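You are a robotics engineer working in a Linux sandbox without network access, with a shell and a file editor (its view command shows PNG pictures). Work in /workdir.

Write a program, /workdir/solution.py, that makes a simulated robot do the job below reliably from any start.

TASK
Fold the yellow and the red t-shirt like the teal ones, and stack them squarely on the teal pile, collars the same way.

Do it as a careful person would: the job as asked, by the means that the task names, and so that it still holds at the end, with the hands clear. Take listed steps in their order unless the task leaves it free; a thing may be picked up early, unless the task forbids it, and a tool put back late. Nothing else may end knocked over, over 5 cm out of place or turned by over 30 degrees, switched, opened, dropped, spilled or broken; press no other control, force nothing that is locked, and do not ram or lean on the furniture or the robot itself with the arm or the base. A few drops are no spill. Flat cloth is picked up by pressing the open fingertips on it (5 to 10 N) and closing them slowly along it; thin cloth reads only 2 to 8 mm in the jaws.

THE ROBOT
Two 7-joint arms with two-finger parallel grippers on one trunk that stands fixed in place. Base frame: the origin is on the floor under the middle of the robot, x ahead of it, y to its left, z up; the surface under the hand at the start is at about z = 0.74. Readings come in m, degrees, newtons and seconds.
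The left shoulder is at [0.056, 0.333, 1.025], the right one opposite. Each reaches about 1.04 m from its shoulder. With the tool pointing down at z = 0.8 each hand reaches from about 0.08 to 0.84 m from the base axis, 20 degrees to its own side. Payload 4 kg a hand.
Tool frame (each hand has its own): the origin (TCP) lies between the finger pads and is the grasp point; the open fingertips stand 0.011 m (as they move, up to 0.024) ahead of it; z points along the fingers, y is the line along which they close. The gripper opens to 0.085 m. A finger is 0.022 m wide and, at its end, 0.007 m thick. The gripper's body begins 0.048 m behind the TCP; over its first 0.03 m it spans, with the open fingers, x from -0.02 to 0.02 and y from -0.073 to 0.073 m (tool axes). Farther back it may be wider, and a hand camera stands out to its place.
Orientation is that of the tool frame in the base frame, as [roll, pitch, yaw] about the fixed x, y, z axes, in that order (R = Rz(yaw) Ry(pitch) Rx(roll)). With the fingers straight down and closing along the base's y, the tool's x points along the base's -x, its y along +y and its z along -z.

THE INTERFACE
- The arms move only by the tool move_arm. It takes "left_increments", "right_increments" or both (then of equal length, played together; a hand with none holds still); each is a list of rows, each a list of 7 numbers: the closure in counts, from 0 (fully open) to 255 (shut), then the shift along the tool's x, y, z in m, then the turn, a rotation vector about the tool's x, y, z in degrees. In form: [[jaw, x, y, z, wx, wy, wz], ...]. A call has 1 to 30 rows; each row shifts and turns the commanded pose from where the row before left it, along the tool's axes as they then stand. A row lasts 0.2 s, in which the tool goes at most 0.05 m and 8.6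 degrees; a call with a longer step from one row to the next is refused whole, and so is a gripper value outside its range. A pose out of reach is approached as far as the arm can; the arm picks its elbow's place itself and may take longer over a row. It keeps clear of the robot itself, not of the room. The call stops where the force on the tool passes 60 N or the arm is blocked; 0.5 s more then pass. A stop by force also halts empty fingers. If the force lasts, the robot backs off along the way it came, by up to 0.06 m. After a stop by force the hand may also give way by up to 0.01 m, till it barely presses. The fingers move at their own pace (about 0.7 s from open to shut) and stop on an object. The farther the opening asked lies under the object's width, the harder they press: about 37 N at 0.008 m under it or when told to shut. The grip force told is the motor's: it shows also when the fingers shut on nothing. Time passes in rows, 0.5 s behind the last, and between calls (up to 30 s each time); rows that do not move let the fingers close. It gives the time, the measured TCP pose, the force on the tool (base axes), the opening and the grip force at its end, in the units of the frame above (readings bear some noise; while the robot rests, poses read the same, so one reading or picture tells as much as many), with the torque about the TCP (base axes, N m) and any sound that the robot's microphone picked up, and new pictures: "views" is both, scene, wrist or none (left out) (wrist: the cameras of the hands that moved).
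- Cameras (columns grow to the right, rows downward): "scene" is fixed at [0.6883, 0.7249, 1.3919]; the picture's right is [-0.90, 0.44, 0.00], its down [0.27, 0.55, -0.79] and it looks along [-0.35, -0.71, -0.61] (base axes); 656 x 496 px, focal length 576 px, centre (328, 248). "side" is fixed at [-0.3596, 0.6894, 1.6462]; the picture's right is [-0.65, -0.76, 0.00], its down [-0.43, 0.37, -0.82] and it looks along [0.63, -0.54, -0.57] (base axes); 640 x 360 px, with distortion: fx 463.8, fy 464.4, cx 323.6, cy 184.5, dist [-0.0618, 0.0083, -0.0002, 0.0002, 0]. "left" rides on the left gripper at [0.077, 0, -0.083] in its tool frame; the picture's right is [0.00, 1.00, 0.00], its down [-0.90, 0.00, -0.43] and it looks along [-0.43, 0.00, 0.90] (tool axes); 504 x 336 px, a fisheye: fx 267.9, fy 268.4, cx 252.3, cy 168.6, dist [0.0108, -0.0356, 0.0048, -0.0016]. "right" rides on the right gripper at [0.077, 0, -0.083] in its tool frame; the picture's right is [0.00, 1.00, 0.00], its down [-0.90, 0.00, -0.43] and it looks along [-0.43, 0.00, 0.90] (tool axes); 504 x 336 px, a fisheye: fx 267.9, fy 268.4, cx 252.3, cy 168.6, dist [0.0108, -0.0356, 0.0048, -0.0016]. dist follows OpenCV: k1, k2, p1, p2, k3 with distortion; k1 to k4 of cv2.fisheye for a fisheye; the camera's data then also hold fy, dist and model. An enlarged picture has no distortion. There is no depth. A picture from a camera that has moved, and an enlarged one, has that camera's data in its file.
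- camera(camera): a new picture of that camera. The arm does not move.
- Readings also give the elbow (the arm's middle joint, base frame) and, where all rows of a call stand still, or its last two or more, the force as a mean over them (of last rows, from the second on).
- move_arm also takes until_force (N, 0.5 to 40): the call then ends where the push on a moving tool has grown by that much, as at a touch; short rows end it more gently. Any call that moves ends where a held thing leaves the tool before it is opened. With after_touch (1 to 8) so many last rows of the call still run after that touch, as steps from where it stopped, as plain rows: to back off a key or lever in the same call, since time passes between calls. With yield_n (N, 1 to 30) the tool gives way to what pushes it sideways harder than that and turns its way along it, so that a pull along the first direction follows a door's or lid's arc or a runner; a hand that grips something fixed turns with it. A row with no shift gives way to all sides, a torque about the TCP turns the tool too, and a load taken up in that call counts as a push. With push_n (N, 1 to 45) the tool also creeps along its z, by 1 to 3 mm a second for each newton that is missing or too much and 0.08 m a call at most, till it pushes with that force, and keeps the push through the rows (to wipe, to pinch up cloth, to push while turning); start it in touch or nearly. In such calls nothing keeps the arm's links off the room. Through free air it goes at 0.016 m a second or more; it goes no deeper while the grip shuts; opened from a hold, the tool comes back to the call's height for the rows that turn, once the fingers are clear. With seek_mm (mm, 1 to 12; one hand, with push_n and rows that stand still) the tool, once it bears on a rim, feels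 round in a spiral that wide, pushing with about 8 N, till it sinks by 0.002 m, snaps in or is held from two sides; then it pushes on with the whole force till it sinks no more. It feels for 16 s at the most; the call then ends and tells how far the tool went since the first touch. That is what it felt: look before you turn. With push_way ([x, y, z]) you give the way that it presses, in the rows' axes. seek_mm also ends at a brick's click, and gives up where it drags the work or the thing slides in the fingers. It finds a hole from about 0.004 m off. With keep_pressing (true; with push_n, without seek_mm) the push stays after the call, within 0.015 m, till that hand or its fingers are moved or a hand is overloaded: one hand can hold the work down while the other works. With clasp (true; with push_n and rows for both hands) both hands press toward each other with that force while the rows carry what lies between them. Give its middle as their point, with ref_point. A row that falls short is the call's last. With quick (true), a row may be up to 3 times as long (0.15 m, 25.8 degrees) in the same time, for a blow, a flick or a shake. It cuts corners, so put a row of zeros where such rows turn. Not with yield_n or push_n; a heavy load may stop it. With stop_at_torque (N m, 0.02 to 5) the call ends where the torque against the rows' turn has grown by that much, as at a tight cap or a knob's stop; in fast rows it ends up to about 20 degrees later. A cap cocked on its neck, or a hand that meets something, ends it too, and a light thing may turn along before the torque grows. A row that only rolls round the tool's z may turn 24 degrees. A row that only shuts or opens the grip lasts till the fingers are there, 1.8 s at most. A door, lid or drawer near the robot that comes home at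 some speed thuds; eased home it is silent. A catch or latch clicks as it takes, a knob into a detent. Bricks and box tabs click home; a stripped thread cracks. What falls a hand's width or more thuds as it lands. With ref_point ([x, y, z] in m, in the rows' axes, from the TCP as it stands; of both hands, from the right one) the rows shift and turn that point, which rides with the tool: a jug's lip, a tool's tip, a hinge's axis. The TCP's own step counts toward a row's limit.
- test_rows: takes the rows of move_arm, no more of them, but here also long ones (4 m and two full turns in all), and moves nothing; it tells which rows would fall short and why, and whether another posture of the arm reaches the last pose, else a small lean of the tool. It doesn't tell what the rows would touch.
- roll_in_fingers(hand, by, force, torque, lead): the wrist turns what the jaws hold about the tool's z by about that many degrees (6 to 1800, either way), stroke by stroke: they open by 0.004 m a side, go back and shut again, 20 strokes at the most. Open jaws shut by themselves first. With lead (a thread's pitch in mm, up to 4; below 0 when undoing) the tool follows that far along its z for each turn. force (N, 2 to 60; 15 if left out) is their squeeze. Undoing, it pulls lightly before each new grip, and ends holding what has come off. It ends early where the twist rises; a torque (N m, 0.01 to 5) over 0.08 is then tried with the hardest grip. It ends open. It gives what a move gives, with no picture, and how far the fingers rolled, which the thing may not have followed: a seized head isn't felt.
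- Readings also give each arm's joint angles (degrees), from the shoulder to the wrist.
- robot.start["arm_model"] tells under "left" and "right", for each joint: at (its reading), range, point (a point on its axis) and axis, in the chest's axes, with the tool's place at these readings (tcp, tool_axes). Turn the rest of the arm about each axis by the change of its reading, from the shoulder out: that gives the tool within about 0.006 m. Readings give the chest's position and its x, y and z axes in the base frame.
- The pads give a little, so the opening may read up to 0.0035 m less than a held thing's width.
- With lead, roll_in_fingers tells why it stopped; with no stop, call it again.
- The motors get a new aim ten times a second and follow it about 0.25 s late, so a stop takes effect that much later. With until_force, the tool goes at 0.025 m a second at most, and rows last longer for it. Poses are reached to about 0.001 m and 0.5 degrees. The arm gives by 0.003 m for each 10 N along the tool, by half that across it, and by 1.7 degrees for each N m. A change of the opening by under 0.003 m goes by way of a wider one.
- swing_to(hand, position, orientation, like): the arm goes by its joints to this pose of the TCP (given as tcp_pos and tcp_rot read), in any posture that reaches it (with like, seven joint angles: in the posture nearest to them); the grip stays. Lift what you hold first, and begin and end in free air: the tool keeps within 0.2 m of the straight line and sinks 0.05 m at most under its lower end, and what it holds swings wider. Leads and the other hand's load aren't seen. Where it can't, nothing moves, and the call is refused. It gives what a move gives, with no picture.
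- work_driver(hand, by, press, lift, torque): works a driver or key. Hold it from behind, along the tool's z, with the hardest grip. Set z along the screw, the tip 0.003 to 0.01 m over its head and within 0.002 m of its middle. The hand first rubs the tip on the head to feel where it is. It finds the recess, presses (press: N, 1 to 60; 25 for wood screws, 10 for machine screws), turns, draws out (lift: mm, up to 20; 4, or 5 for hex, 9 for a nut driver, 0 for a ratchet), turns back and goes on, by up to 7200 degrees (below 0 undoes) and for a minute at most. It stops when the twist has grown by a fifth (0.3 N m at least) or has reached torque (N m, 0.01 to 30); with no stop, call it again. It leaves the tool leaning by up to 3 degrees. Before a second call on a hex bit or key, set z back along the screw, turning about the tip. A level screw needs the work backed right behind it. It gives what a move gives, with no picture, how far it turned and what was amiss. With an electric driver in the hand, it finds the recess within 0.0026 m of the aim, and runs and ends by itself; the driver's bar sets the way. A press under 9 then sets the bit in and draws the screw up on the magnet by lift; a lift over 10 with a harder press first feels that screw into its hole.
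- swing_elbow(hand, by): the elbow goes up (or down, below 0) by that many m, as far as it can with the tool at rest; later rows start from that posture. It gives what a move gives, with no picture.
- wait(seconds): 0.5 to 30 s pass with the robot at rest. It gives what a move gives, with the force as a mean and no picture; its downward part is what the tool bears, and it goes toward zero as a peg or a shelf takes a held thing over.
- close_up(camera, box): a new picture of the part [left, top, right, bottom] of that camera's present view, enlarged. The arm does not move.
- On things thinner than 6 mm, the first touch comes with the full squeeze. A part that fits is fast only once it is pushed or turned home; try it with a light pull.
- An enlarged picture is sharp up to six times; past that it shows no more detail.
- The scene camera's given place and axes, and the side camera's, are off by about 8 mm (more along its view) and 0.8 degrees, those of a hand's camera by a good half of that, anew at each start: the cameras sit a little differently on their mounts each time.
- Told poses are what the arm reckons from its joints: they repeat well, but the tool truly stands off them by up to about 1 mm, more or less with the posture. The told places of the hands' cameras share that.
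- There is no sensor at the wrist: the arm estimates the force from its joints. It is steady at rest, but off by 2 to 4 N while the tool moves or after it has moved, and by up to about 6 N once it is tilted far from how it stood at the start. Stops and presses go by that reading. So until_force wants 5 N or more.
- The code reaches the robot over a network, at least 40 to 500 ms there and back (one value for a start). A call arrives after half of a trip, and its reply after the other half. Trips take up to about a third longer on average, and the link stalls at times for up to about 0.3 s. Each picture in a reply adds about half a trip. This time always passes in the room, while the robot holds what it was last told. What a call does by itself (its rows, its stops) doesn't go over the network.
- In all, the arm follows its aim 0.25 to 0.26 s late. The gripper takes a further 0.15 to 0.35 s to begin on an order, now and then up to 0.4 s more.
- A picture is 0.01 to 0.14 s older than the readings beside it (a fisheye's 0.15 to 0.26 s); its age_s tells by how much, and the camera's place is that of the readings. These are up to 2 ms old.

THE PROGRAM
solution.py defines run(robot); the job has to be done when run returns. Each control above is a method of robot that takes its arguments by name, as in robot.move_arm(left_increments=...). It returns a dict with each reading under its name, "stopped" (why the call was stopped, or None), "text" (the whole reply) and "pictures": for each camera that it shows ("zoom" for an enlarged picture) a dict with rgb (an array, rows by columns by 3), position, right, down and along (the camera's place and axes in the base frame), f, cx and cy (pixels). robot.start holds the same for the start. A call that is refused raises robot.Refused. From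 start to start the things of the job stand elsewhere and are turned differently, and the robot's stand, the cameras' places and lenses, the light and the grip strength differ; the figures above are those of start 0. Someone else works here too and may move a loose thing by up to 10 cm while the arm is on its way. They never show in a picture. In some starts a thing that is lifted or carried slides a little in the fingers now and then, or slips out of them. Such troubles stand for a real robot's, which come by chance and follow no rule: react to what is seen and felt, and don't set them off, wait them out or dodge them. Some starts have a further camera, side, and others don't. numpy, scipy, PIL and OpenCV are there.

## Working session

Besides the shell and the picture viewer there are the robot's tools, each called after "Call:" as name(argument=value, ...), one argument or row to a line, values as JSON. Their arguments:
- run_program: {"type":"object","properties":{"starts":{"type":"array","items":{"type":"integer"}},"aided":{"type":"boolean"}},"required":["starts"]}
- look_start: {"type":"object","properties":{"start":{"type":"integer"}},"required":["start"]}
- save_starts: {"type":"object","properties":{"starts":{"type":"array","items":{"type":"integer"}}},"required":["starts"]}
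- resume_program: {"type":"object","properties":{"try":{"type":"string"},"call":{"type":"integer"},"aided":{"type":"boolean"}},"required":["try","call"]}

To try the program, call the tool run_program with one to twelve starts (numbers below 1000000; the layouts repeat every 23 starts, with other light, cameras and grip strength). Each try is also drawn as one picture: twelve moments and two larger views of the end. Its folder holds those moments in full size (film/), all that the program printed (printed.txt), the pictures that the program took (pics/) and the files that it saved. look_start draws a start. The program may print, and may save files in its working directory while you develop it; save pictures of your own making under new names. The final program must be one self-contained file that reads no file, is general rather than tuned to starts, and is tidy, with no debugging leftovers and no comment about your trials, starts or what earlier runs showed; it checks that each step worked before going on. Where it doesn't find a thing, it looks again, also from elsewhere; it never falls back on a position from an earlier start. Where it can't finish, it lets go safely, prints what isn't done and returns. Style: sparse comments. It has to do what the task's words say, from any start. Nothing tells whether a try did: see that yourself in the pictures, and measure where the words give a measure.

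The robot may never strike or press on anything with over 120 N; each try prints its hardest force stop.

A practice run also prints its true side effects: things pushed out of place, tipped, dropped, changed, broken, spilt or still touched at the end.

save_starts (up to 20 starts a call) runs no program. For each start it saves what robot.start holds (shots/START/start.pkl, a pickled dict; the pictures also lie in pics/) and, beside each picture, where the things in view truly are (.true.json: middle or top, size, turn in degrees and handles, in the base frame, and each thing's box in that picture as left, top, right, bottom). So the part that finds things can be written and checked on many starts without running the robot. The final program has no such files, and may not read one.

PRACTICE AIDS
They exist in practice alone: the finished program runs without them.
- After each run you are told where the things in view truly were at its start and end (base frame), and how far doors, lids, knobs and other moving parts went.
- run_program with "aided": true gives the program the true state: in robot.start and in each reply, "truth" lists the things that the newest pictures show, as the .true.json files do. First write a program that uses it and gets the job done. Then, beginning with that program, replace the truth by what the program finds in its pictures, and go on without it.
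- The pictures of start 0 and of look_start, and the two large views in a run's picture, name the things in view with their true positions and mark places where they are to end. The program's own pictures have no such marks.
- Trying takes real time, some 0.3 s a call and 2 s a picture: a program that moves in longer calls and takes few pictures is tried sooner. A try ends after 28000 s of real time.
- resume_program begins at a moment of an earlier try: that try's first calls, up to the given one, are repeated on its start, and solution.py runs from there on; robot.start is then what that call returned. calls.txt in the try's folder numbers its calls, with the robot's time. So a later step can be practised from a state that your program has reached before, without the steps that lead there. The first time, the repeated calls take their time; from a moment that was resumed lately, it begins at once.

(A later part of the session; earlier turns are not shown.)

View /workdir/tmp/m.png

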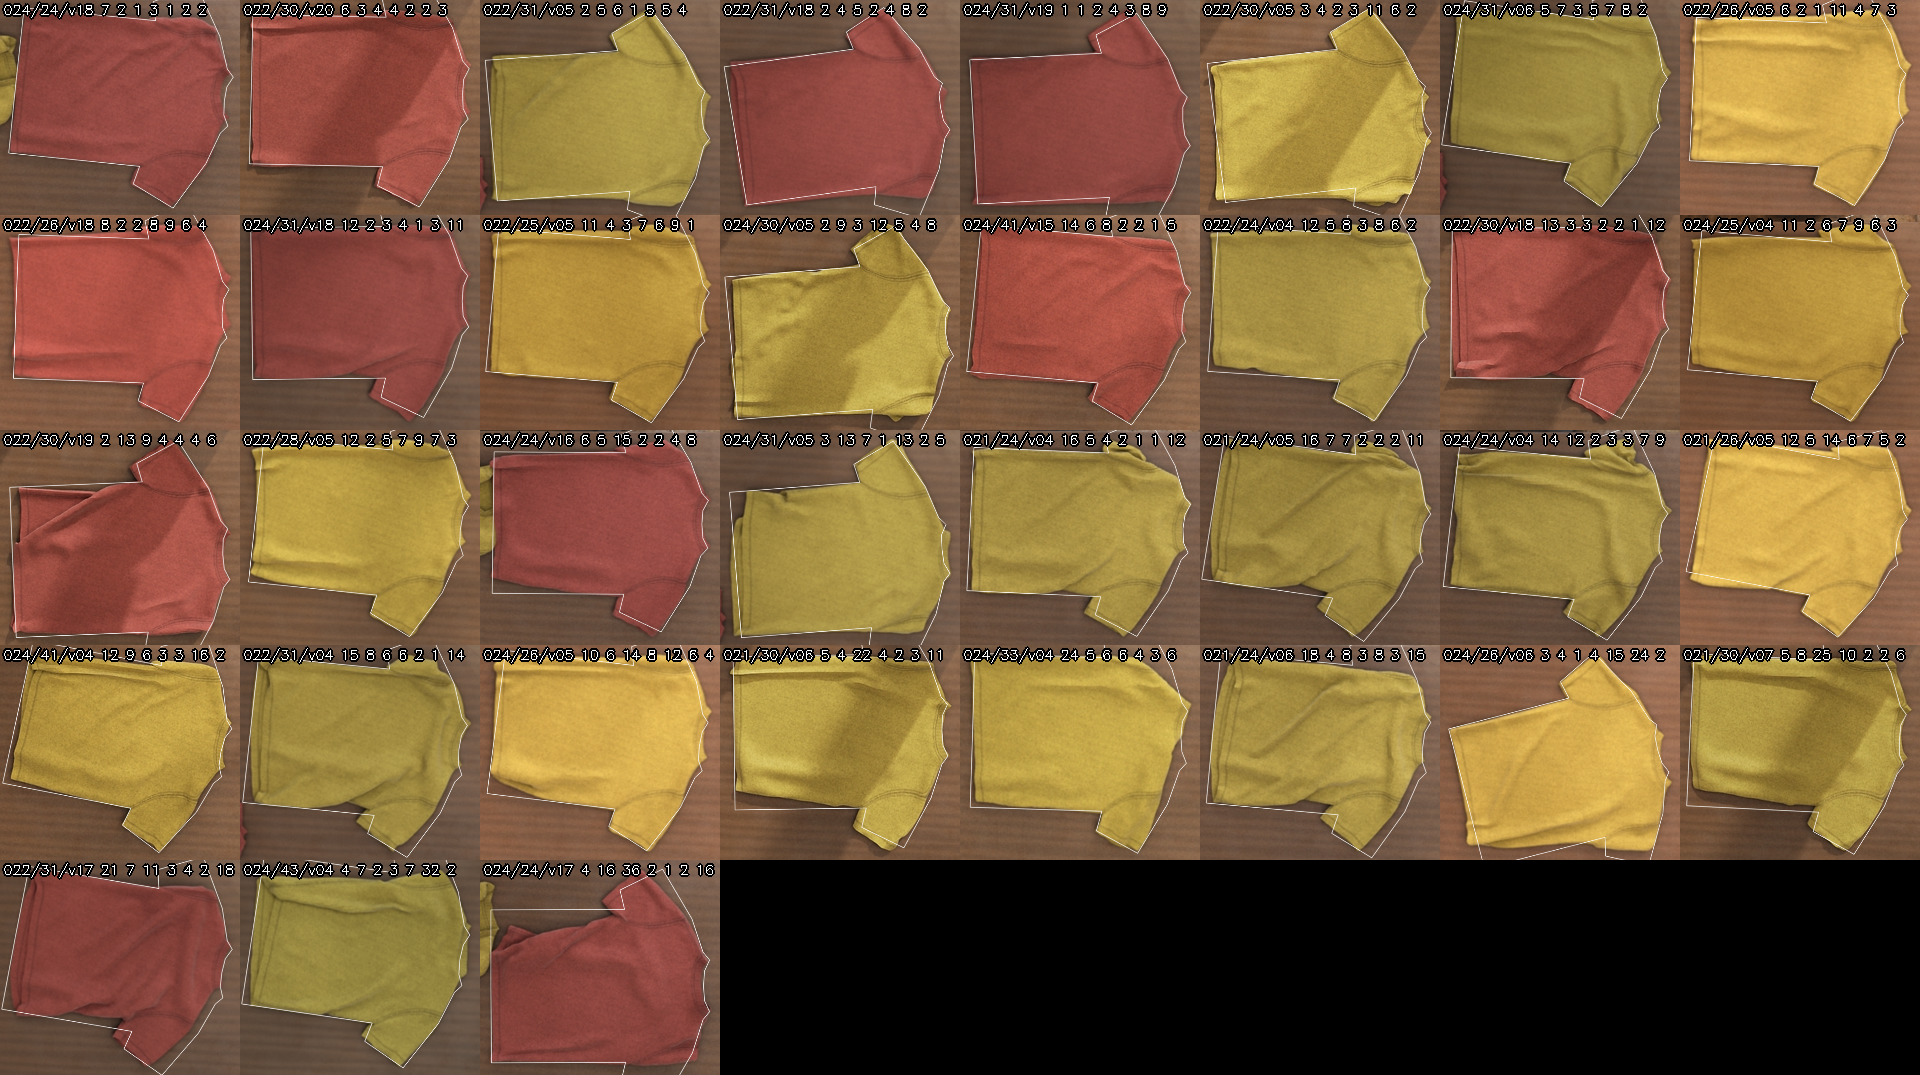

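```bash
cd /workdir && cat src/a_arms.py && cat build.sh && cat src/dev.py
```

```text
"""Spreads out the yellow and the red t-shirt, folds them and stacks them on the teal pile."""
import itertools

import cv2
import numpy as np
from scipy import ndimage, optimize
from scipy.spatial.transform import Rotation

HANDS = LEFT, RIGHT = "left", "right"
SIDE = {LEFT: 1, RIGHT: -1}
COLOURS = "yellow", "red"
KEEP = np.nan
OPEN = 0.085
UPPER_ARM, FOREARM, WRIST_TO_TCP, TCP_TO_TIP = 0.42, 0.314, 0.31, 0.024


class Mishap(Exception):
    """A step did not work; the job goes on from a new look."""


def unit(vector):
    return np.asarray(vector, float) / (np.linalg.norm(vector) + 1e-12)


def toward(degrees):
    return np.array([np.cos(np.radians(degrees)), np.sin(np.radians(degrees))])


def bearing(vector):
    return np.degrees(np.arctan2(vector[1], vector[0]))


def across(vector):
    return np.array([-vector[1], vector[0]])


def wrap(degrees, period=360):
    return (degrees + period / 2) % period - period / 2


def way(at=(KEEP, KEEP), height=KEEP, heading=KEEP, lean=(KEEP, KEEP), gap=KEEP):
    """A waypoint: the fingertips' place and height over the table, the side that the camera
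    is on, how far and which way the fingers point off the vertical, and their opening."""
    return np.array([*at, height, heading, *lean, gap], float)


def tilt(lean):
    return Rotation.from_rotvec([lean[1], -lean[0], 0], degrees=True)


class Arms:
    """Turns waypoints into rows of move_arm."""

    def __init__(self, robot):
        self.robot = robot
        self.state = robot.start
        self.table = 0.74
        chest = np.array(self.state["chest position"])
        self.shoulder = {h: chest + robot.start["arm_model"][h]["point"][1] for h in HANDS}
        self.way = {h: way(heading=0, gap=OPEN) for h in HANDS}
        self.pose = {}
        for hand in HANDS:
            self.adopt_reading(hand)

    def reading(self, hand):
        return (np.array(self.state[hand + "_tcp_pos"]),
                Rotation.from_euler("xyz", self.state[hand + "_tcp_rot"], degrees=True))

    def adopt_reading(self, hand):
        place, turn = self.reading(hand)
        along = turn.apply([0, 0, 1])
        lean = unit(along[:2]) * np.degrees(np.arccos(np.clip(-along[2], -1, 1)))
        heading, gap = self.way[hand][[3, 6]]
        heading += wrap(bearing((tilt(lean).inv() * turn).apply([1, 0, 0])) - heading)
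        tip = place + self.tip_offset(turn, gap)
        self.way[hand] = way(tip[:2], tip[2] - self.table, heading, lean, gap)
        self.pose[hand] = place, turn

    @staticmethod
    def tip_offset(turn, gap):
        x, y, z = turn.as_matrix().T
        lowest_corner = 0.010 * abs(x[2]) + (gap / 2 + 0.005) * abs(y[2])
        return z * (TCP_TO_TIP - 0.013 * (gap / OPEN) ** 2.7) - [0, 0, lowest_corner]

    @staticmethod
    def elbow(wrist):
        """The elbow's place from the shoulder: up, and kept back from the other arm and the room."""
        distance, out = min(np.linalg.norm(wrist), 0.73), unit(wrist)
        foot = (UPPER_ARM ** 2 - FOREARM ** 2 + distance ** 2) / (2 * distance)
        up = unit([0, 0, 1] - out * out[2])
        swivel = toward(np.clip(-100 * wrist[1], -15, 15)) @ [up, np.cross(up, out)]
        return out * foot + np.sqrt(UPPER_ARM ** 2 - foot ** 2) * swivel

    def posture(self, hand, place, turn):
        """The joint angles for a pose of the tool."""
        x, _, z = turn.as_matrix().T
        wrist = place - WRIST_TO_TCP * z - self.shoulder[hand]
        elbow = self.elbow(wrist)
        frame, angles = Rotation.identity(), []
        for link, neutral in ((elbow, bearing(wrist)), (wrist - elbow, 0), (z, 0)):
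            local = frame.inv().apply(unit(link))
            roll, bend = bearing(local), np.degrees(np.arccos(local[2]))
            if abs(wrap(roll - neutral)) > 90:
                roll, bend = wrap(roll + 180), -bend
            frame = frame * Rotation.from_euler("ZY", [roll, bend], degrees=True)
            angles += [roll, bend]
        angles.append(bearing(frame.inv().apply(-x)))
        side = SIDE[hand]
        return np.multiply(angles, [-side, 1, side, 1, side, 1, side])

    def strain(self, hand, tip, lean):
        """1 where the arm is overstretched, -1 where it is cramped, else 0."""
        slant = np.radians(np.hypot(*lean))
        along = np.append(unit(lean) * np.sin(slant), -np.cos(slant))
        wrist = tip - (WRIST_TO_TCP + TCP_TO_TIP) * along - self.shoulder[hand]
        if np.linalg.norm(wrist) > 0.715:
            return 1
        if np.linalg.norm(wrist) < 0.275 or np.hypot(*wrist[:2]) < 0.12:
            return -1
        return int(unit(wrist - self.elbow(wrist)) @ along < np.cos(np.radians(108)))

    def reachable_lean(self, hand, at, height, lean=(0, 0)):
        tip, lean = np.append(at, self.table + height), np.array(lean, float)
        outward = self.strain(hand, tip, lean) * unit(at - self.shoulder[hand][:2])
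        for extra in np.arange(0, 90, 0.5):
            if not self.strain(hand, tip, lean + extra * outward):
                break
        return lean + extra * outward

    def tool_pose(self, hand, point):
        lean = self.reachable_lean(hand, point[:2], point[2], point[4:6])
        turn = tilt(lean) * Rotation.from_euler("xz", [180, point[3]], degrees=True)
        return point[:3] + [0, 0, self.table] - self.tip_offset(turn, point[6]), turn

    def rows_to(self, hand, goal, count):
        place, turn = self.pose[hand]
        rows = []
        for point in np.linspace(self.way[hand], goal, count + 1)[1:]:
            new_place, new_turn = self.tool_pose(hand, point)
            rows.append([round(255 * (1 - point[6] / OPEN)), *turn.inv().apply(new_place - place),
                         *(turn.inv() * new_turn).as_rotvec(degrees=True)])
            place, turn = new_place, new_turn
        return np.array(rows, float)

    def completed(self, hand, point):
        return np.where(np.isnan(point), self.way[hand], point)

    def plan(self, step, hands, pace):
        goals = {h: self.completed(h, step.get(h, way())) for h in hands}
        count = max(step.get("rows", 1), *(int(abs(goals[h] - self.way[h])[3] / 30) for h in hands))
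        while count < 120:
            rows = {h: self.rows_to(h, goals[h], count) for h in hands}
            both = np.vstack(list(rows.values()))
            excess = max(np.linalg.norm(both[:, 1:4], axis=1).max() / 0.048,
                         np.linalg.norm(both[:, 4:], axis=1).max() / 8.4) / pace
            if excess <= 1:
                ways = {h: np.linspace(self.way[h], goals[h], count + 1)[1:] for h in hands}
                for hand in hands:
                    self.way[hand], self.pose[hand] = goals[hand], self.tool_pose(hand, goals[hand])
                return [{h: (rows[h][i].tolist(), ways[h][i]) for h in hands} for i in range(count)]
            count = max(count + 1, int(count * min(excess, 2)))
        raise Mishap("no way to the pose")

    def move(self, *steps, **options):
        """Each step maps hands to waypoints, and "rows" to the least number of rows to take."""
        hands = [h for h in HANDS if any(h in step for step in steps)]
        reached = dict(self.way)
        for hand in hands:
            if self.way[hand][2] > 0.1 and self.way[hand][6] > 0:
                self.pose[hand] = self.reading(hand)
        try:
            pace = 2.5 if options.get("quick") else 1
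            rows = [row for step in steps for row in self.plan(step, hands, pace)]
            for first in range(0, len(rows), 30):
                call = rows[first:first + 30]
                increments = {h + "_increments": [row[h][0] for row in call] for h in hands}
                self.state = self.robot.move_arm(**increments, **options)
                for hand in hands:
                    reached[hand] = way(heading=call[len(call) // 2][hand][1][3], gap=call[-1][hand][1][6])
                if self.state["stopped"]:
                    raise Mishap(self.state["stopped"])
            if any(np.linalg.norm(self.pose[h][0] - self.state[h + "_tcp_pos"]) > 0.02 for h in hands):
                raise Mishap("the arm fell short")
        except (Mishap, self.robot.Refused) as trouble:
            self.way = reached
            for hand in hands:
                self.adopt_reading(hand)
            if "until_force" not in options:
                raise Mishap(str(trouble)) from None

    def swing(self, goals):
        """Goes to waypoints by the joints, which also sets the elbows."""
        waiting = dict(goals)
        for hand in 2 * list(goals):
            if hand not in waiting:
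                continue
            goal = np.append(goals[hand][:6], self.way[hand][6])
            place, turn = self.tool_pose(hand, goal)
            try:
                self.state = self.robot.swing_to(
                    hand=hand, position=place.tolist(), orientation=turn.as_euler("xyz", degrees=True).tolist(),
                    like=self.posture(hand, place, turn).tolist())
            except self.robot.Refused:
                continue
            self.way[hand] = goal
            self.adopt_reading(hand)
            if not self.state["stopped"]:
                self.way[hand] = goal
                del waiting[hand]
        return not waiting

    def travel(self, goals):
        """Takes empty hands through free air; a hand without a goal stands aside."""
        for hand, other in (HANDS, HANDS[::-1]):
            if hand not in goals:
                aside = SIDE[hand] * max(0.33, SIDE[hand] * goals[other][1] + 0.38)
                goals = {hand: way((0.47, aside), 0.28, 0, (0, 0)), **goals}
        goals = {h: self.completed(h, goal) for h, goal in goals.items()}
        self.swing({h: goal for h, goal in goals.items()
                    if abs(self.posture(h, *self.tool_pose(h, goal)) - self.state[h + "_joint angles"]).max() > 15})
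        self.move(goals)

    def raise_elbow(self, hand):
        try:
            self.state = self.robot.swing_elbow(hand=hand, by=0.2)
        except self.robot.Refused:
            pass

    def at(self, hand):
        return self.way[hand][:2].copy()

    def holds(self, hand, least=0.001):
        return self.state[hand + "_gripper_width"] > least

    def heading_for(self, hand, at, closing, turn=0, away=(0, 0)):
        """Of the two headings that close the fingers along a line, the one that suits the wrist."""
        middle = bearing(at - self.shoulder[hand][:2])
        nearest = middle + wrap(bearing(closing) + 90 - middle, 180)

        def cost(heading):
            twist = max(abs(heading - middle), abs(heading + turn - middle))
            return twist + 10 * max(twist - 125, 0) - 100 * toward(heading) @ away

        return min(nearest + np.array([-180, 0, 180]), key=cost)


cd /workdir; cat src/a_arms.py src/dev.py src/b_eyes.py src/c_shapes.py src/d_job.py $1 > solution.py; python3 -c "import ast;ast.parse(open(\"solution.py\").read())"
import os, pickle, time, traceback
cv2.setNumThreads(1);np.set_printoptions(suppress=True,precision=3,linewidth=200)
class Dev:
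    def __init__(s):
        s.f=None;s.truth={};s.n=0;s.calls=0;s.t0=time.time();s.last=None;s.k=0
        try: s.start=int(os.getcwd().split('start')[-1])
        except Exception: s.start=-1
    def say(s,*a):
        if s.start<0: return
        if s.f is None: s.f=open('log.txt','w',buffering=1)
        print(*[np.round(x,3).tolist() if isinstance(x,(np.ndarray,float,np.floating)) else x for x in a],file=s.f)
    def view(s,hand,picture,low,high,level,tint,pixel):
        s.last=(picture,low,high,level,tint,pixel)
    def show(s,tag,patch,marks=(),lines=(),**extra):
        if s.start<0: return
        s.k+=1;name=f'v{s.k:02d}_{tag}';v=patch.view;im=v.rgb[...,::-1].copy()
        px=lambda p:tuple(int(round(q)) for q in ((np.array(p)-v.low)/v.pixel)[::-1])
        for l in lines: cv2.polylines(im,[np.array([px(p) for p in l])],True,(255,255,255),1,cv2.LINE_AA)
        for p,n in marks: cv2.circle(im,px(p),5,(255,60,0),2);cv2.line(im,px(p),px(p+0.03*np.array(n)),(255,60,0),2)
        r=np.ptp(patch.outline,axis=0).max()/2+0.04;c=(patch.low+patch.high)/2;a,b=np.array(px(c-r))+200,np.array(px(c+r))+200
        cv2.imwrite(name+'.jpg',np.pad(im,((200,200),(200,200),(0,0)))[max(a[1],0):b[1],max(a[0],0):b[0]])
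        pickle.dump(dict(view=s.last,truth=s.truth,colour=patch.colour,**extra),open(name+'.pkl','wb'))
        s.say('SHOW',name,patch.colour,'call',s.calls,*[x for kv in extra.items() for x in kv],'top',s.truth.get(patch.colour,{}).get('top_z'))
    def wrap(s,robot):
        class P:
            start=robot.start;Refused=robot.Refused
            def __getattr__(p,name):
                def f(**k):
                    try: st=getattr(robot,name)(**k)
                    except robot.Refused as e: s.say('REFUSED',name,str(e));raise
                    s.calls+=1
                    for t in st.get('truth') or []: s.truth[t['name'].split()[0]+(str(round(t['centre'][2],2)) if 'teal' in t['name'] else '')]=t
                    if name=='move_arm':
                        s.say(f"  [{s.calls}] n{len(k.get('left_increments') or k.get('right_increments'))} t={st['time']} real={time.time()-s.t0:.0f}",*[f"{h[0]} {np.round(st[h+'_tcp_pos'],3)} e{np.round((st[h+'_tcp_pos']-s.arms.pose[h][0])*1000).astype(int)} w{st[h+'_gripper_width']*1000:.1f} F{np.round(st[h+'_contact_force']).astype(int)} q{np.round(st[h+'_joint angles']).astype(int)}" for h in ('left','right') if h+'_increments' in k],
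                          *[l[:200] for l in st['text'].split('\n') if not l.startswith(('left_','right_','time','chest','left joints','right joints','truth'))])
                    if 'right_elbow' in st and st['right_elbow'][1]<getattr(s,'elbow',-.45): s.elbow=st['right_elbow'][1];s.say('elbow',s.elbow,'call',s.calls)
                    if 'leant' in st['text']: s.say('LEANT',s.calls)
                    if name=='swing_elbow': s.say(f"  [{s.calls}] elbow t={st['time']}",st['right_elbow'],st['right_tcp_pos'])
                    if name=='swing_to': s.say(f"  [{s.calls}] swing t={st['time']}",k['hand'],np.round(k['like']),np.round(st[k['hand']+'_joint angles']),st['stopped'])
                    return st
                return f
        return P()
DEV=Dev()
```

```bash
cd /workdir && cat src/b_eyes.py && cat src/c_shapes.py
```

```text
PIXEL = 0.001


def project(picture, points):
    ray = points - np.float32(picture["position"])
    x, y, z = (ray @ np.float32(picture[axis]) for axis in ("right", "down", "along"))
    if picture.get("model") == "fisheye":
        radius = np.hypot(x, y) + 1e-9
        angle = np.minimum(np.arctan2(radius, z), 1.4)
        scale = angle * np.polyval([*picture["dist"][::-1], 1], angle ** 2) / radius
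    else:
        scale = 1 / np.maximum(z, 1e-3)
    columns = picture["cx"] + picture["f"] * x * scale
    rows = picture["cy"] + picture.get("fy", picture["f"]) * y * scale
    return np.float32(columns), np.float32(rows)


class View:
    """A picture laid out on a level plane: rows run along the base's x, columns along its y."""

    def __init__(self, picture, low, high, level, table_tint=None, pixel=PIXEL):
        self.low, self.pixel = np.array(low, float), pixel
        x, y = np.float32(np.mgrid[low[0]:high[0]:pixel, low[1]:high[1]:pixel])
        columns, rows = project(picture, np.dstack([x, y, np.full_like(x, level)]))
        self.rgb = cv2.remap(picture["rgb"], columns, rows, cv2.INTER_CUBIC)
        self.seen = self.rgb.any(axis=2)
        log = np.log(cv2.GaussianBlur(np.float32(self.rgb), (0, 0), 1.2) + 6)
        tint = log[..., :2] - log[..., 1:]
        sample = tint[::4, ::4][self.seen[::4, ::4]]
        if table_tint is not None:
            sample = np.vstack([sample[np.linalg.norm(sample - table_tint, axis=1) < 0.15], table_tint])
        self.table_tint = np.float32(np.median(sample, axis=0))
        # Glare and shade change the table's warmth but hardly its hue.
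        self.hue = (tint - self.table_tint) @ np.float32([-0.62, 0.78])
        self.warmth = (tint - self.table_tint) @ np.float32([0.78, 0.62])

    def likeness(self, colour):
        if colour == "yellow":
            return np.where(self.warmth > -0.25, self.hue / 0.44, 0)
        if colour == "red":
            return np.where(self.warmth > -0.12, self.hue / -0.32, 0)
        return np.minimum(self.warmth / -0.7, self.hue / 0.28)

    def find(self, colour):
        likeness = self.likeness(colour)
        mask = cv2.morphologyEx(np.uint8((likeness > 0.5) & self.seen), cv2.MORPH_OPEN, np.ones((3, 3)))
        labels, _ = ndimage.label(cv2.morphologyEx(mask, cv2.MORPH_CLOSE, np.ones((5, 5))))
        sizes = np.bincount(labels[(likeness > 0.7) & (labels > 0)], minlength=1)
        if sizes.max() * self.pixel ** 2 < 0.004:
            return None
        return Patch(self, colour, ndimage.binary_fill_holes(labels == sizes.argmax()))

    def sample(self, image, points):
        cells = np.moveaxis((np.asarray(points) - self.low) / self.pixel, -1, 0)
        return ndimage.map_coordinates(image, cells, output=np.float32, order=1, mode="nearest")


class Patch:
    """The silhouette of a piece of cloth."""

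    def __init__(self, view, colour, mask):
        self.view, self.colour, self.mask = view, colour, mask
        contour = max(cv2.findContours(np.uint8(mask), cv2.RETR_EXTERNAL, cv2.CHAIN_APPROX_NONE)[0], key=len)
        outline = view.low + contour[:, 0, ::-1] * view.pixel
        self.outline = ndimage.gaussian_filter1d(outline, 2, axis=0, mode="wrap")
        self.points = view.low + np.argwhere(mask[::2, ::2]) * 2 * view.pixel
        self.centre = self.points.mean(axis=0)
        self.area = mask.sum() * view.pixel ** 2
        self.low, self.high = self.outline.min(axis=0), self.outline.max(axis=0)
        self.whole = not (mask & ~ndimage.binary_erosion(view.seen | mask, iterations=4)).any()

    def shows_print(self):
        brightness = self.view.rgb.max(axis=2)
        foreign = self.mask & (self.view.likeness(self.colour) < 0.2) & (brightness < 250)
        foreign &= brightness > 0.6 * np.median(brightness[self.mask])
        return ndimage.binary_opening(foreign, iterations=3).sum() * self.view.pixel ** 2 > 0.0004

    def extreme(self, direction):
        return self.outline[np.argmax(self.outline @ direction)]

    def diameter(self):
        ends = [(self.extreme(toward(a)), self.extreme(-toward(a))) for a in range(0, 180, 3)]
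        return max(ends, key=lambda pair: np.linalg.norm(pair[0] - pair[1]))

    def far_corners(self, first, second):
        """The two points that make the largest quadrilateral with two given ones."""
        out = unit(across(second - first))
        out *= np.sign(out @ (self.centre - first))
        corners = [self.extreme(out + unit(first - second)), self.extreme(out + unit(second - first))]
        for _, (i, start) in itertools.product(range(4), enumerate((first, second))):
            normal = across(corners[1 - i] - start)
            corners[i] = self.extreme(normal * np.sign(normal @ (2 * start - first - second)))
        return corners

    def grip(self, point):
        """A point of the outline with the direction that leads from it into the cloth."""
        around = self.points[np.linalg.norm(self.points - point, axis=1) < 0.045]
        return point, unit(around.mean(axis=0) - point)


class Eyes:
    """Looks at the table from above with the hands' cameras."""

    def __init__(self, robot, arms):
        self.robot, self.arms = robot, arms
        self.offset = {h: np.zeros(2) for h in HANDS}
        self.middle = (arms.at(LEFT) + arms.at(RIGHT)) / 2
        self.tint = {h: View(robot.start["pictures"][h], self.middle - 0.15, self.middle + 0.15,
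                             arms.table).table_tint for h in HANDS}

    def view(self, hand, picture, low, high, height, pixel=PIXEL):
        shift = self.offset[hand] @ [picture["right"], picture["down"]]
        picture = {**picture, "position": picture["position"] + shift}
        DEV.view(hand, picture, low, high, self.arms.table + height, self.tint[hand], pixel)  # DEV
        return View(picture, low, high, self.arms.table + height, self.tint[hand], pixel)

    def hover(self, hand, over, heading=0, height=0.48):
        """Holds the camera over a place, looking down."""
        goal = way(over - 0.03 * toward(heading), height, heading, 26 * toward(heading), OPEN)
        self.arms.travel({hand: goal})

    def wide_view(self, hand):
        picture = self.robot.camera(camera=hand)["pictures"][hand]
        y = picture["position"][1]
        return picture, self.view(hand, picture, (0.1, y - 0.8), (1.1, y + 0.8), 0.025, 0.003)

    def search(self, colour):
        for forward, hand in itertools.product((0, 0.17, -0.12), (RIGHT, LEFT)):
            self.hover(hand, self.middle + [forward, 0.2 * SIDE[hand]])
            patch = self.wide_view(hand)[1].find(colour)
            if patch:
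                return patch
        raise Mishap(f"nothing {colour} is in sight")

    def calibrate(self, hand, colour, over):
        """A thing must lie at the same place when the camera is turned half round."""
        centres, axes = [], []
        for heading in (-90 * SIDE[hand], 90 * SIDE[hand]):
            self.hover(hand, over, heading + bearing(over - self.arms.shoulder[hand][:2]), 0.42)
            picture, view = self.wide_view(hand)
            patch = view.find(colour)
            if not patch or not patch.whole:
                return False
            centres.append(patch.centre)
            axes.append(np.array([picture["right"], picture["down"]])[:, :2].T)
        offset = np.linalg.solve(axes[0] - axes[1], centres[1] - centres[0])
        DEV.say("calib", hand, offset)  # DEV
        if np.linalg.norm(offset) > 0.02:
            return False
        self.offset[hand] += offset
        return True

    def close_view(self, hand, low, high, height):
        y = (low[1] + high[1]) / 2
        self.hover(hand, np.array([low[0] + 0.07, y]))
        lens = self.robot.start["pictures"][hand]
        box = [lens["cx"] - 0.52 * lens["f"], 0, lens["cx"] + 0.52 * lens["f"], lens["cy"] + 0.3 * lens["f"]]
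        picture = self.robot.close_up(camera=hand, box=[int(b) for b in box])["pictures"]["zoom"]
        return self.view(hand, picture, (low[0] - 0.08, y - 0.34), (low[0] + 0.56, y + 0.34), height)

    def look(self, colour, low, high, hand=None, height=0.005):
        """The silhouette of the cloth that is expected between two corners."""
        patch = None
        for _ in range(3):
            far_left = (low[1] + high[1]) / 2 > self.middle[1] + 0.12
            patch = self.close_view(hand or (LEFT if far_left else RIGHT), low, high, height).find(colour)
            if patch and patch.whole and patch.low[0] > low[0] - 0.05:
                break
            patch = patch or self.search(colour)
            low, high = patch.low, patch.high
        return patch


# Half the outline of a flat t-shirt: distance from the hem, distance from the middle line.
HEM_CORNER, ARMPIT, CUFF, SLEEVE_TIP = (0, 0.154), (0.265, 0.154), (0.256, 0.193), (0.34, 0.235)
SHOULDER, COLLAR_TIP = (0.397, 0.135), (0.432, 0.052)
HALF_OUTLINE = np.array([(0, 0), HEM_CORNER, ARMPIT, CUFF, SLEEVE_TIP, SHOULDER, (0.419, 0.068),
                         COLLAR_TIP, (0.422, 0.03), (0.42, 0)])
OUTLINE = np.vstack([HALF_OUTLINE, HALF_OUTLINE[::-1] * [1, -1]])


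def trace(corners, step=0.006):
    corners = np.array(corners)
    return np.vstack([np.linspace(a, b, int(np.linalg.norm(b - a) / step) + 1, endpoint=False)
                      for a, b in zip(corners, corners[1:])])


class Frame:
    """Axes on the table: along a shirt toward its collar, and to the side."""

    def __init__(self, origin, angle):
        self.origin, self.angle = np.array(origin), wrap(angle)
        self.along = toward(angle)
        self.side = across(self.along)

    def place(self, points):
        return self.origin + np.asarray(points) @ [self.along, self.side]

    def local(self, points):
        return (points - self.origin) @ np.array([self.along, self.side]).T


class Cloth(Frame):
    """A silhouette measured in such axes."""

    def __init__(self, patch, origin, angle):
        super().__init__(origin, angle)
        self.patch, self.colour, self.outline = patch, patch.colour, self.local(patch.outline)

    def hem_corner(self, sign):
        return self.outline[np.argmax(self.outline @ [-1.2, sign])]

    def sleeve_tip(self, sign):
        return self.outline[np.argmax(self.outline @ [0.3, sign])]

    def edge(self, sign, lengths):
        """How far the cloth reaches to one side, at these distances from the hem."""
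        close = abs(np.subtract.outer(lengths, self.outline[:, 0])) < 0.008
        return np.where(close, sign * self.outline[:, 1], 0).max(axis=-1)

    def end(self, sign, offsets):
        """How far along the cloth ends, at the collar (1) or opposite (-1), at these distances from the middle."""
        close = abs(np.subtract.outer(offsets, self.outline[:, 1])) < 0.002
        return sign * np.where(close, sign * self.outline[:, 0], -0.1).max(axis=-1)


class Shirt(Cloth):
    """The flat outline where it agrees best with a silhouette; sides that are folded in are left out."""

    def __init__(self, patch, expected=None, folded=()):
        inside, outside = (cv2.distanceTransform(np.uint8(m), cv2.DIST_L2, 5) for m in (patch.mask, ~patch.mask))
        self.depths = (inside - outside) * patch.view.pixel
        guess = np.append(expected.origin, expected.angle) if expected else self.rough_fit(patch)
        outline = trace(OUTLINE)
        for sign in folded:
            outline = outline[sign * outline[:, 1] < 0.07]

        def misfit(change):
            x, y, angle = guess + change * [0.01, 0.01, 3]
            depth = patch.view.sample(self.depths, Frame((x, y), angle).place(outline))
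            return -np.mean(1 / (1 + (depth / 0.009) ** 2))

        best = optimize.minimize(misfit, np.zeros(3), method="Nelder-Mead",
                                 options={"initial_simplex": np.eye(4, 3) - 0.25, "xatol": 0.03})
        x, y, angle = guess + best.x * [0.01, 0.01, 3]
        super().__init__(patch, (x, y), angle)
        body = np.mgrid[0.005:0.4:0.01, -0.145:0.15:0.01].reshape(2, -1).T
        self.cover = np.mean(self.depth(body) > 0)
        polygon = np.float32(OUTLINE)
        self.spill = np.mean([cv2.pointPolygonTest(polygon, tuple(p), True) < -0.015
                              for p in self.local(patch.points[::29])])

    @staticmethod
    def rough_fit(patch, cell=0.005, size=141):
        middle = np.array([0.22, 0])
        cloth = np.zeros((size + 60, size + 60), np.float32)
        cells = np.int32(np.round((patch.points - patch.centre) / cell)) + len(cloth) // 2
        cloth[tuple(np.clip(cells, 0, len(cloth) - 1).T)] = 1
        fits = []
        for angle in range(0, 360, 4):
            shape = np.zeros((size, size), np.uint8)
            corners = Frame((0, 0), angle).place(OUTLINE - middle) / cell + size // 2
            cv2.fillPoly(shape, [np.int32(np.round(corners[:, ::-1]))], 1)
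            shape = np.float32(shape)
            scores = cv2.matchTemplate(cloth, 1.1 * shape - cv2.GaussianBlur(shape, (0, 0), 3), cv2.TM_CCORR)
            shift = np.array(np.unravel_index(scores.argmax(), scores.shape)) - 30
            fits.append((scores.max(), *(patch.centre + shift * cell - middle[0] * toward(angle)), angle))
        return np.array(max(fits)[1:])

    def depth(self, points):
        return self.patch.view.sample(self.depths, self.place(points))

    def support(self, *corners, sign=1, slack=0.013):
        """The share of a stretch of the outline that the cloth's edge follows."""
        return np.mean(abs(self.depth(trace(corners) * [1, sign])) < slack)

    def shoulder(self, sign):
        lengths = np.arange(0.3, 0.42, 0.002)
        covered = self.depth(np.c_[lengths, np.full_like(lengths, sign * SHOULDER[1])]) > 0
        return np.array([lengths[covered].max(initial=0.3), sign * SHOULDER[1]])

    def side_support(self, sign):
        return np.array([self.support(*ends, sign=sign) for ends in
                         ((SHOULDER, COLLAR_TIP), ((0, 0), HEM_CORNER), (HEM_CORNER, (0.22, HEM_CORNER[1])))])

    def side_is_open(self, sign):
        return (self.cover > 0.85 and self.spill < 0.04 and self.support(SHOULDER, COLLAR_TIP, sign=sign, slack=0.02) > 0.8
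                and np.linalg.norm(self.hem_corner(sign) * [1, sign] - HEM_CORNER) < 0.035)

    def side_is_flat(self, sign):
        return (self.spill < 0.02 and self.side_support(sign)[1:].min() > 0.7
                and np.linalg.norm(self.sleeve_tip(sign) * [1, sign] - SLEEVE_TIP) < 0.025)


class Box(Cloth):
    """The rectangle round folded cloth, with the origin in the middle of the end without the collar."""

    def __init__(self, patch, angle=None):
        steps = np.roll(patch.outline, 20, axis=0) - patch.outline
        square = np.degrees(np.angle(np.sum((steps @ [1, 1j]) ** 4))) / 4
        if angle is None:
            square += 90 * (np.ptp(patch.outline @ toward(square)) < np.ptp(patch.outline @ toward(square + 90)))
            lengths = patch.points @ toward(square)
            blunt_ahead = np.sum(lengths > lengths.max() - 0.015) > np.sum(lengths < lengths.min() + 0.015)
            angle = square + 180 * blunt_ahead
        frame = Frame(patch.centre, angle + wrap(square - angle, 90))
        points = frame.local(patch.points)
        # Stretching the inner quantiles gives the sides without what sticks out.
        low, high = np.percentile(points, [5, 95], axis=0)
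        back, right = low - (high - low) / 18
        self.width = (high - low)[1] / 0.9
        self.length = points[:, 0].max() - back
        super().__init__(patch, frame.place((back, right + self.width / 2)), frame.angle)
        self.centre = self.place((self.length / 2, 0))
        self.overhang = max(abs(self.outline[:, 1]).max() - self.width / 2, -self.outline[:, 0].min())

    def collar(self):
        """How far to the side of the middle line the neckline lies."""
        offsets, shifts = np.arange(-0.07, 0.071, 0.004), np.arange(-0.04, 0.041, 0.002)
        neckline = np.interp(abs(offsets), *HALF_OUTLINE[:4:-1, ::-1].T)
        gaps = self.end(1, np.add.outer(shifts, offsets)) - neckline
        gaps -= np.median(gaps, axis=1, keepdims=True)
        return shifts[np.argmin(np.minimum(abs(gaps), 0.008).sum(axis=1))]
```

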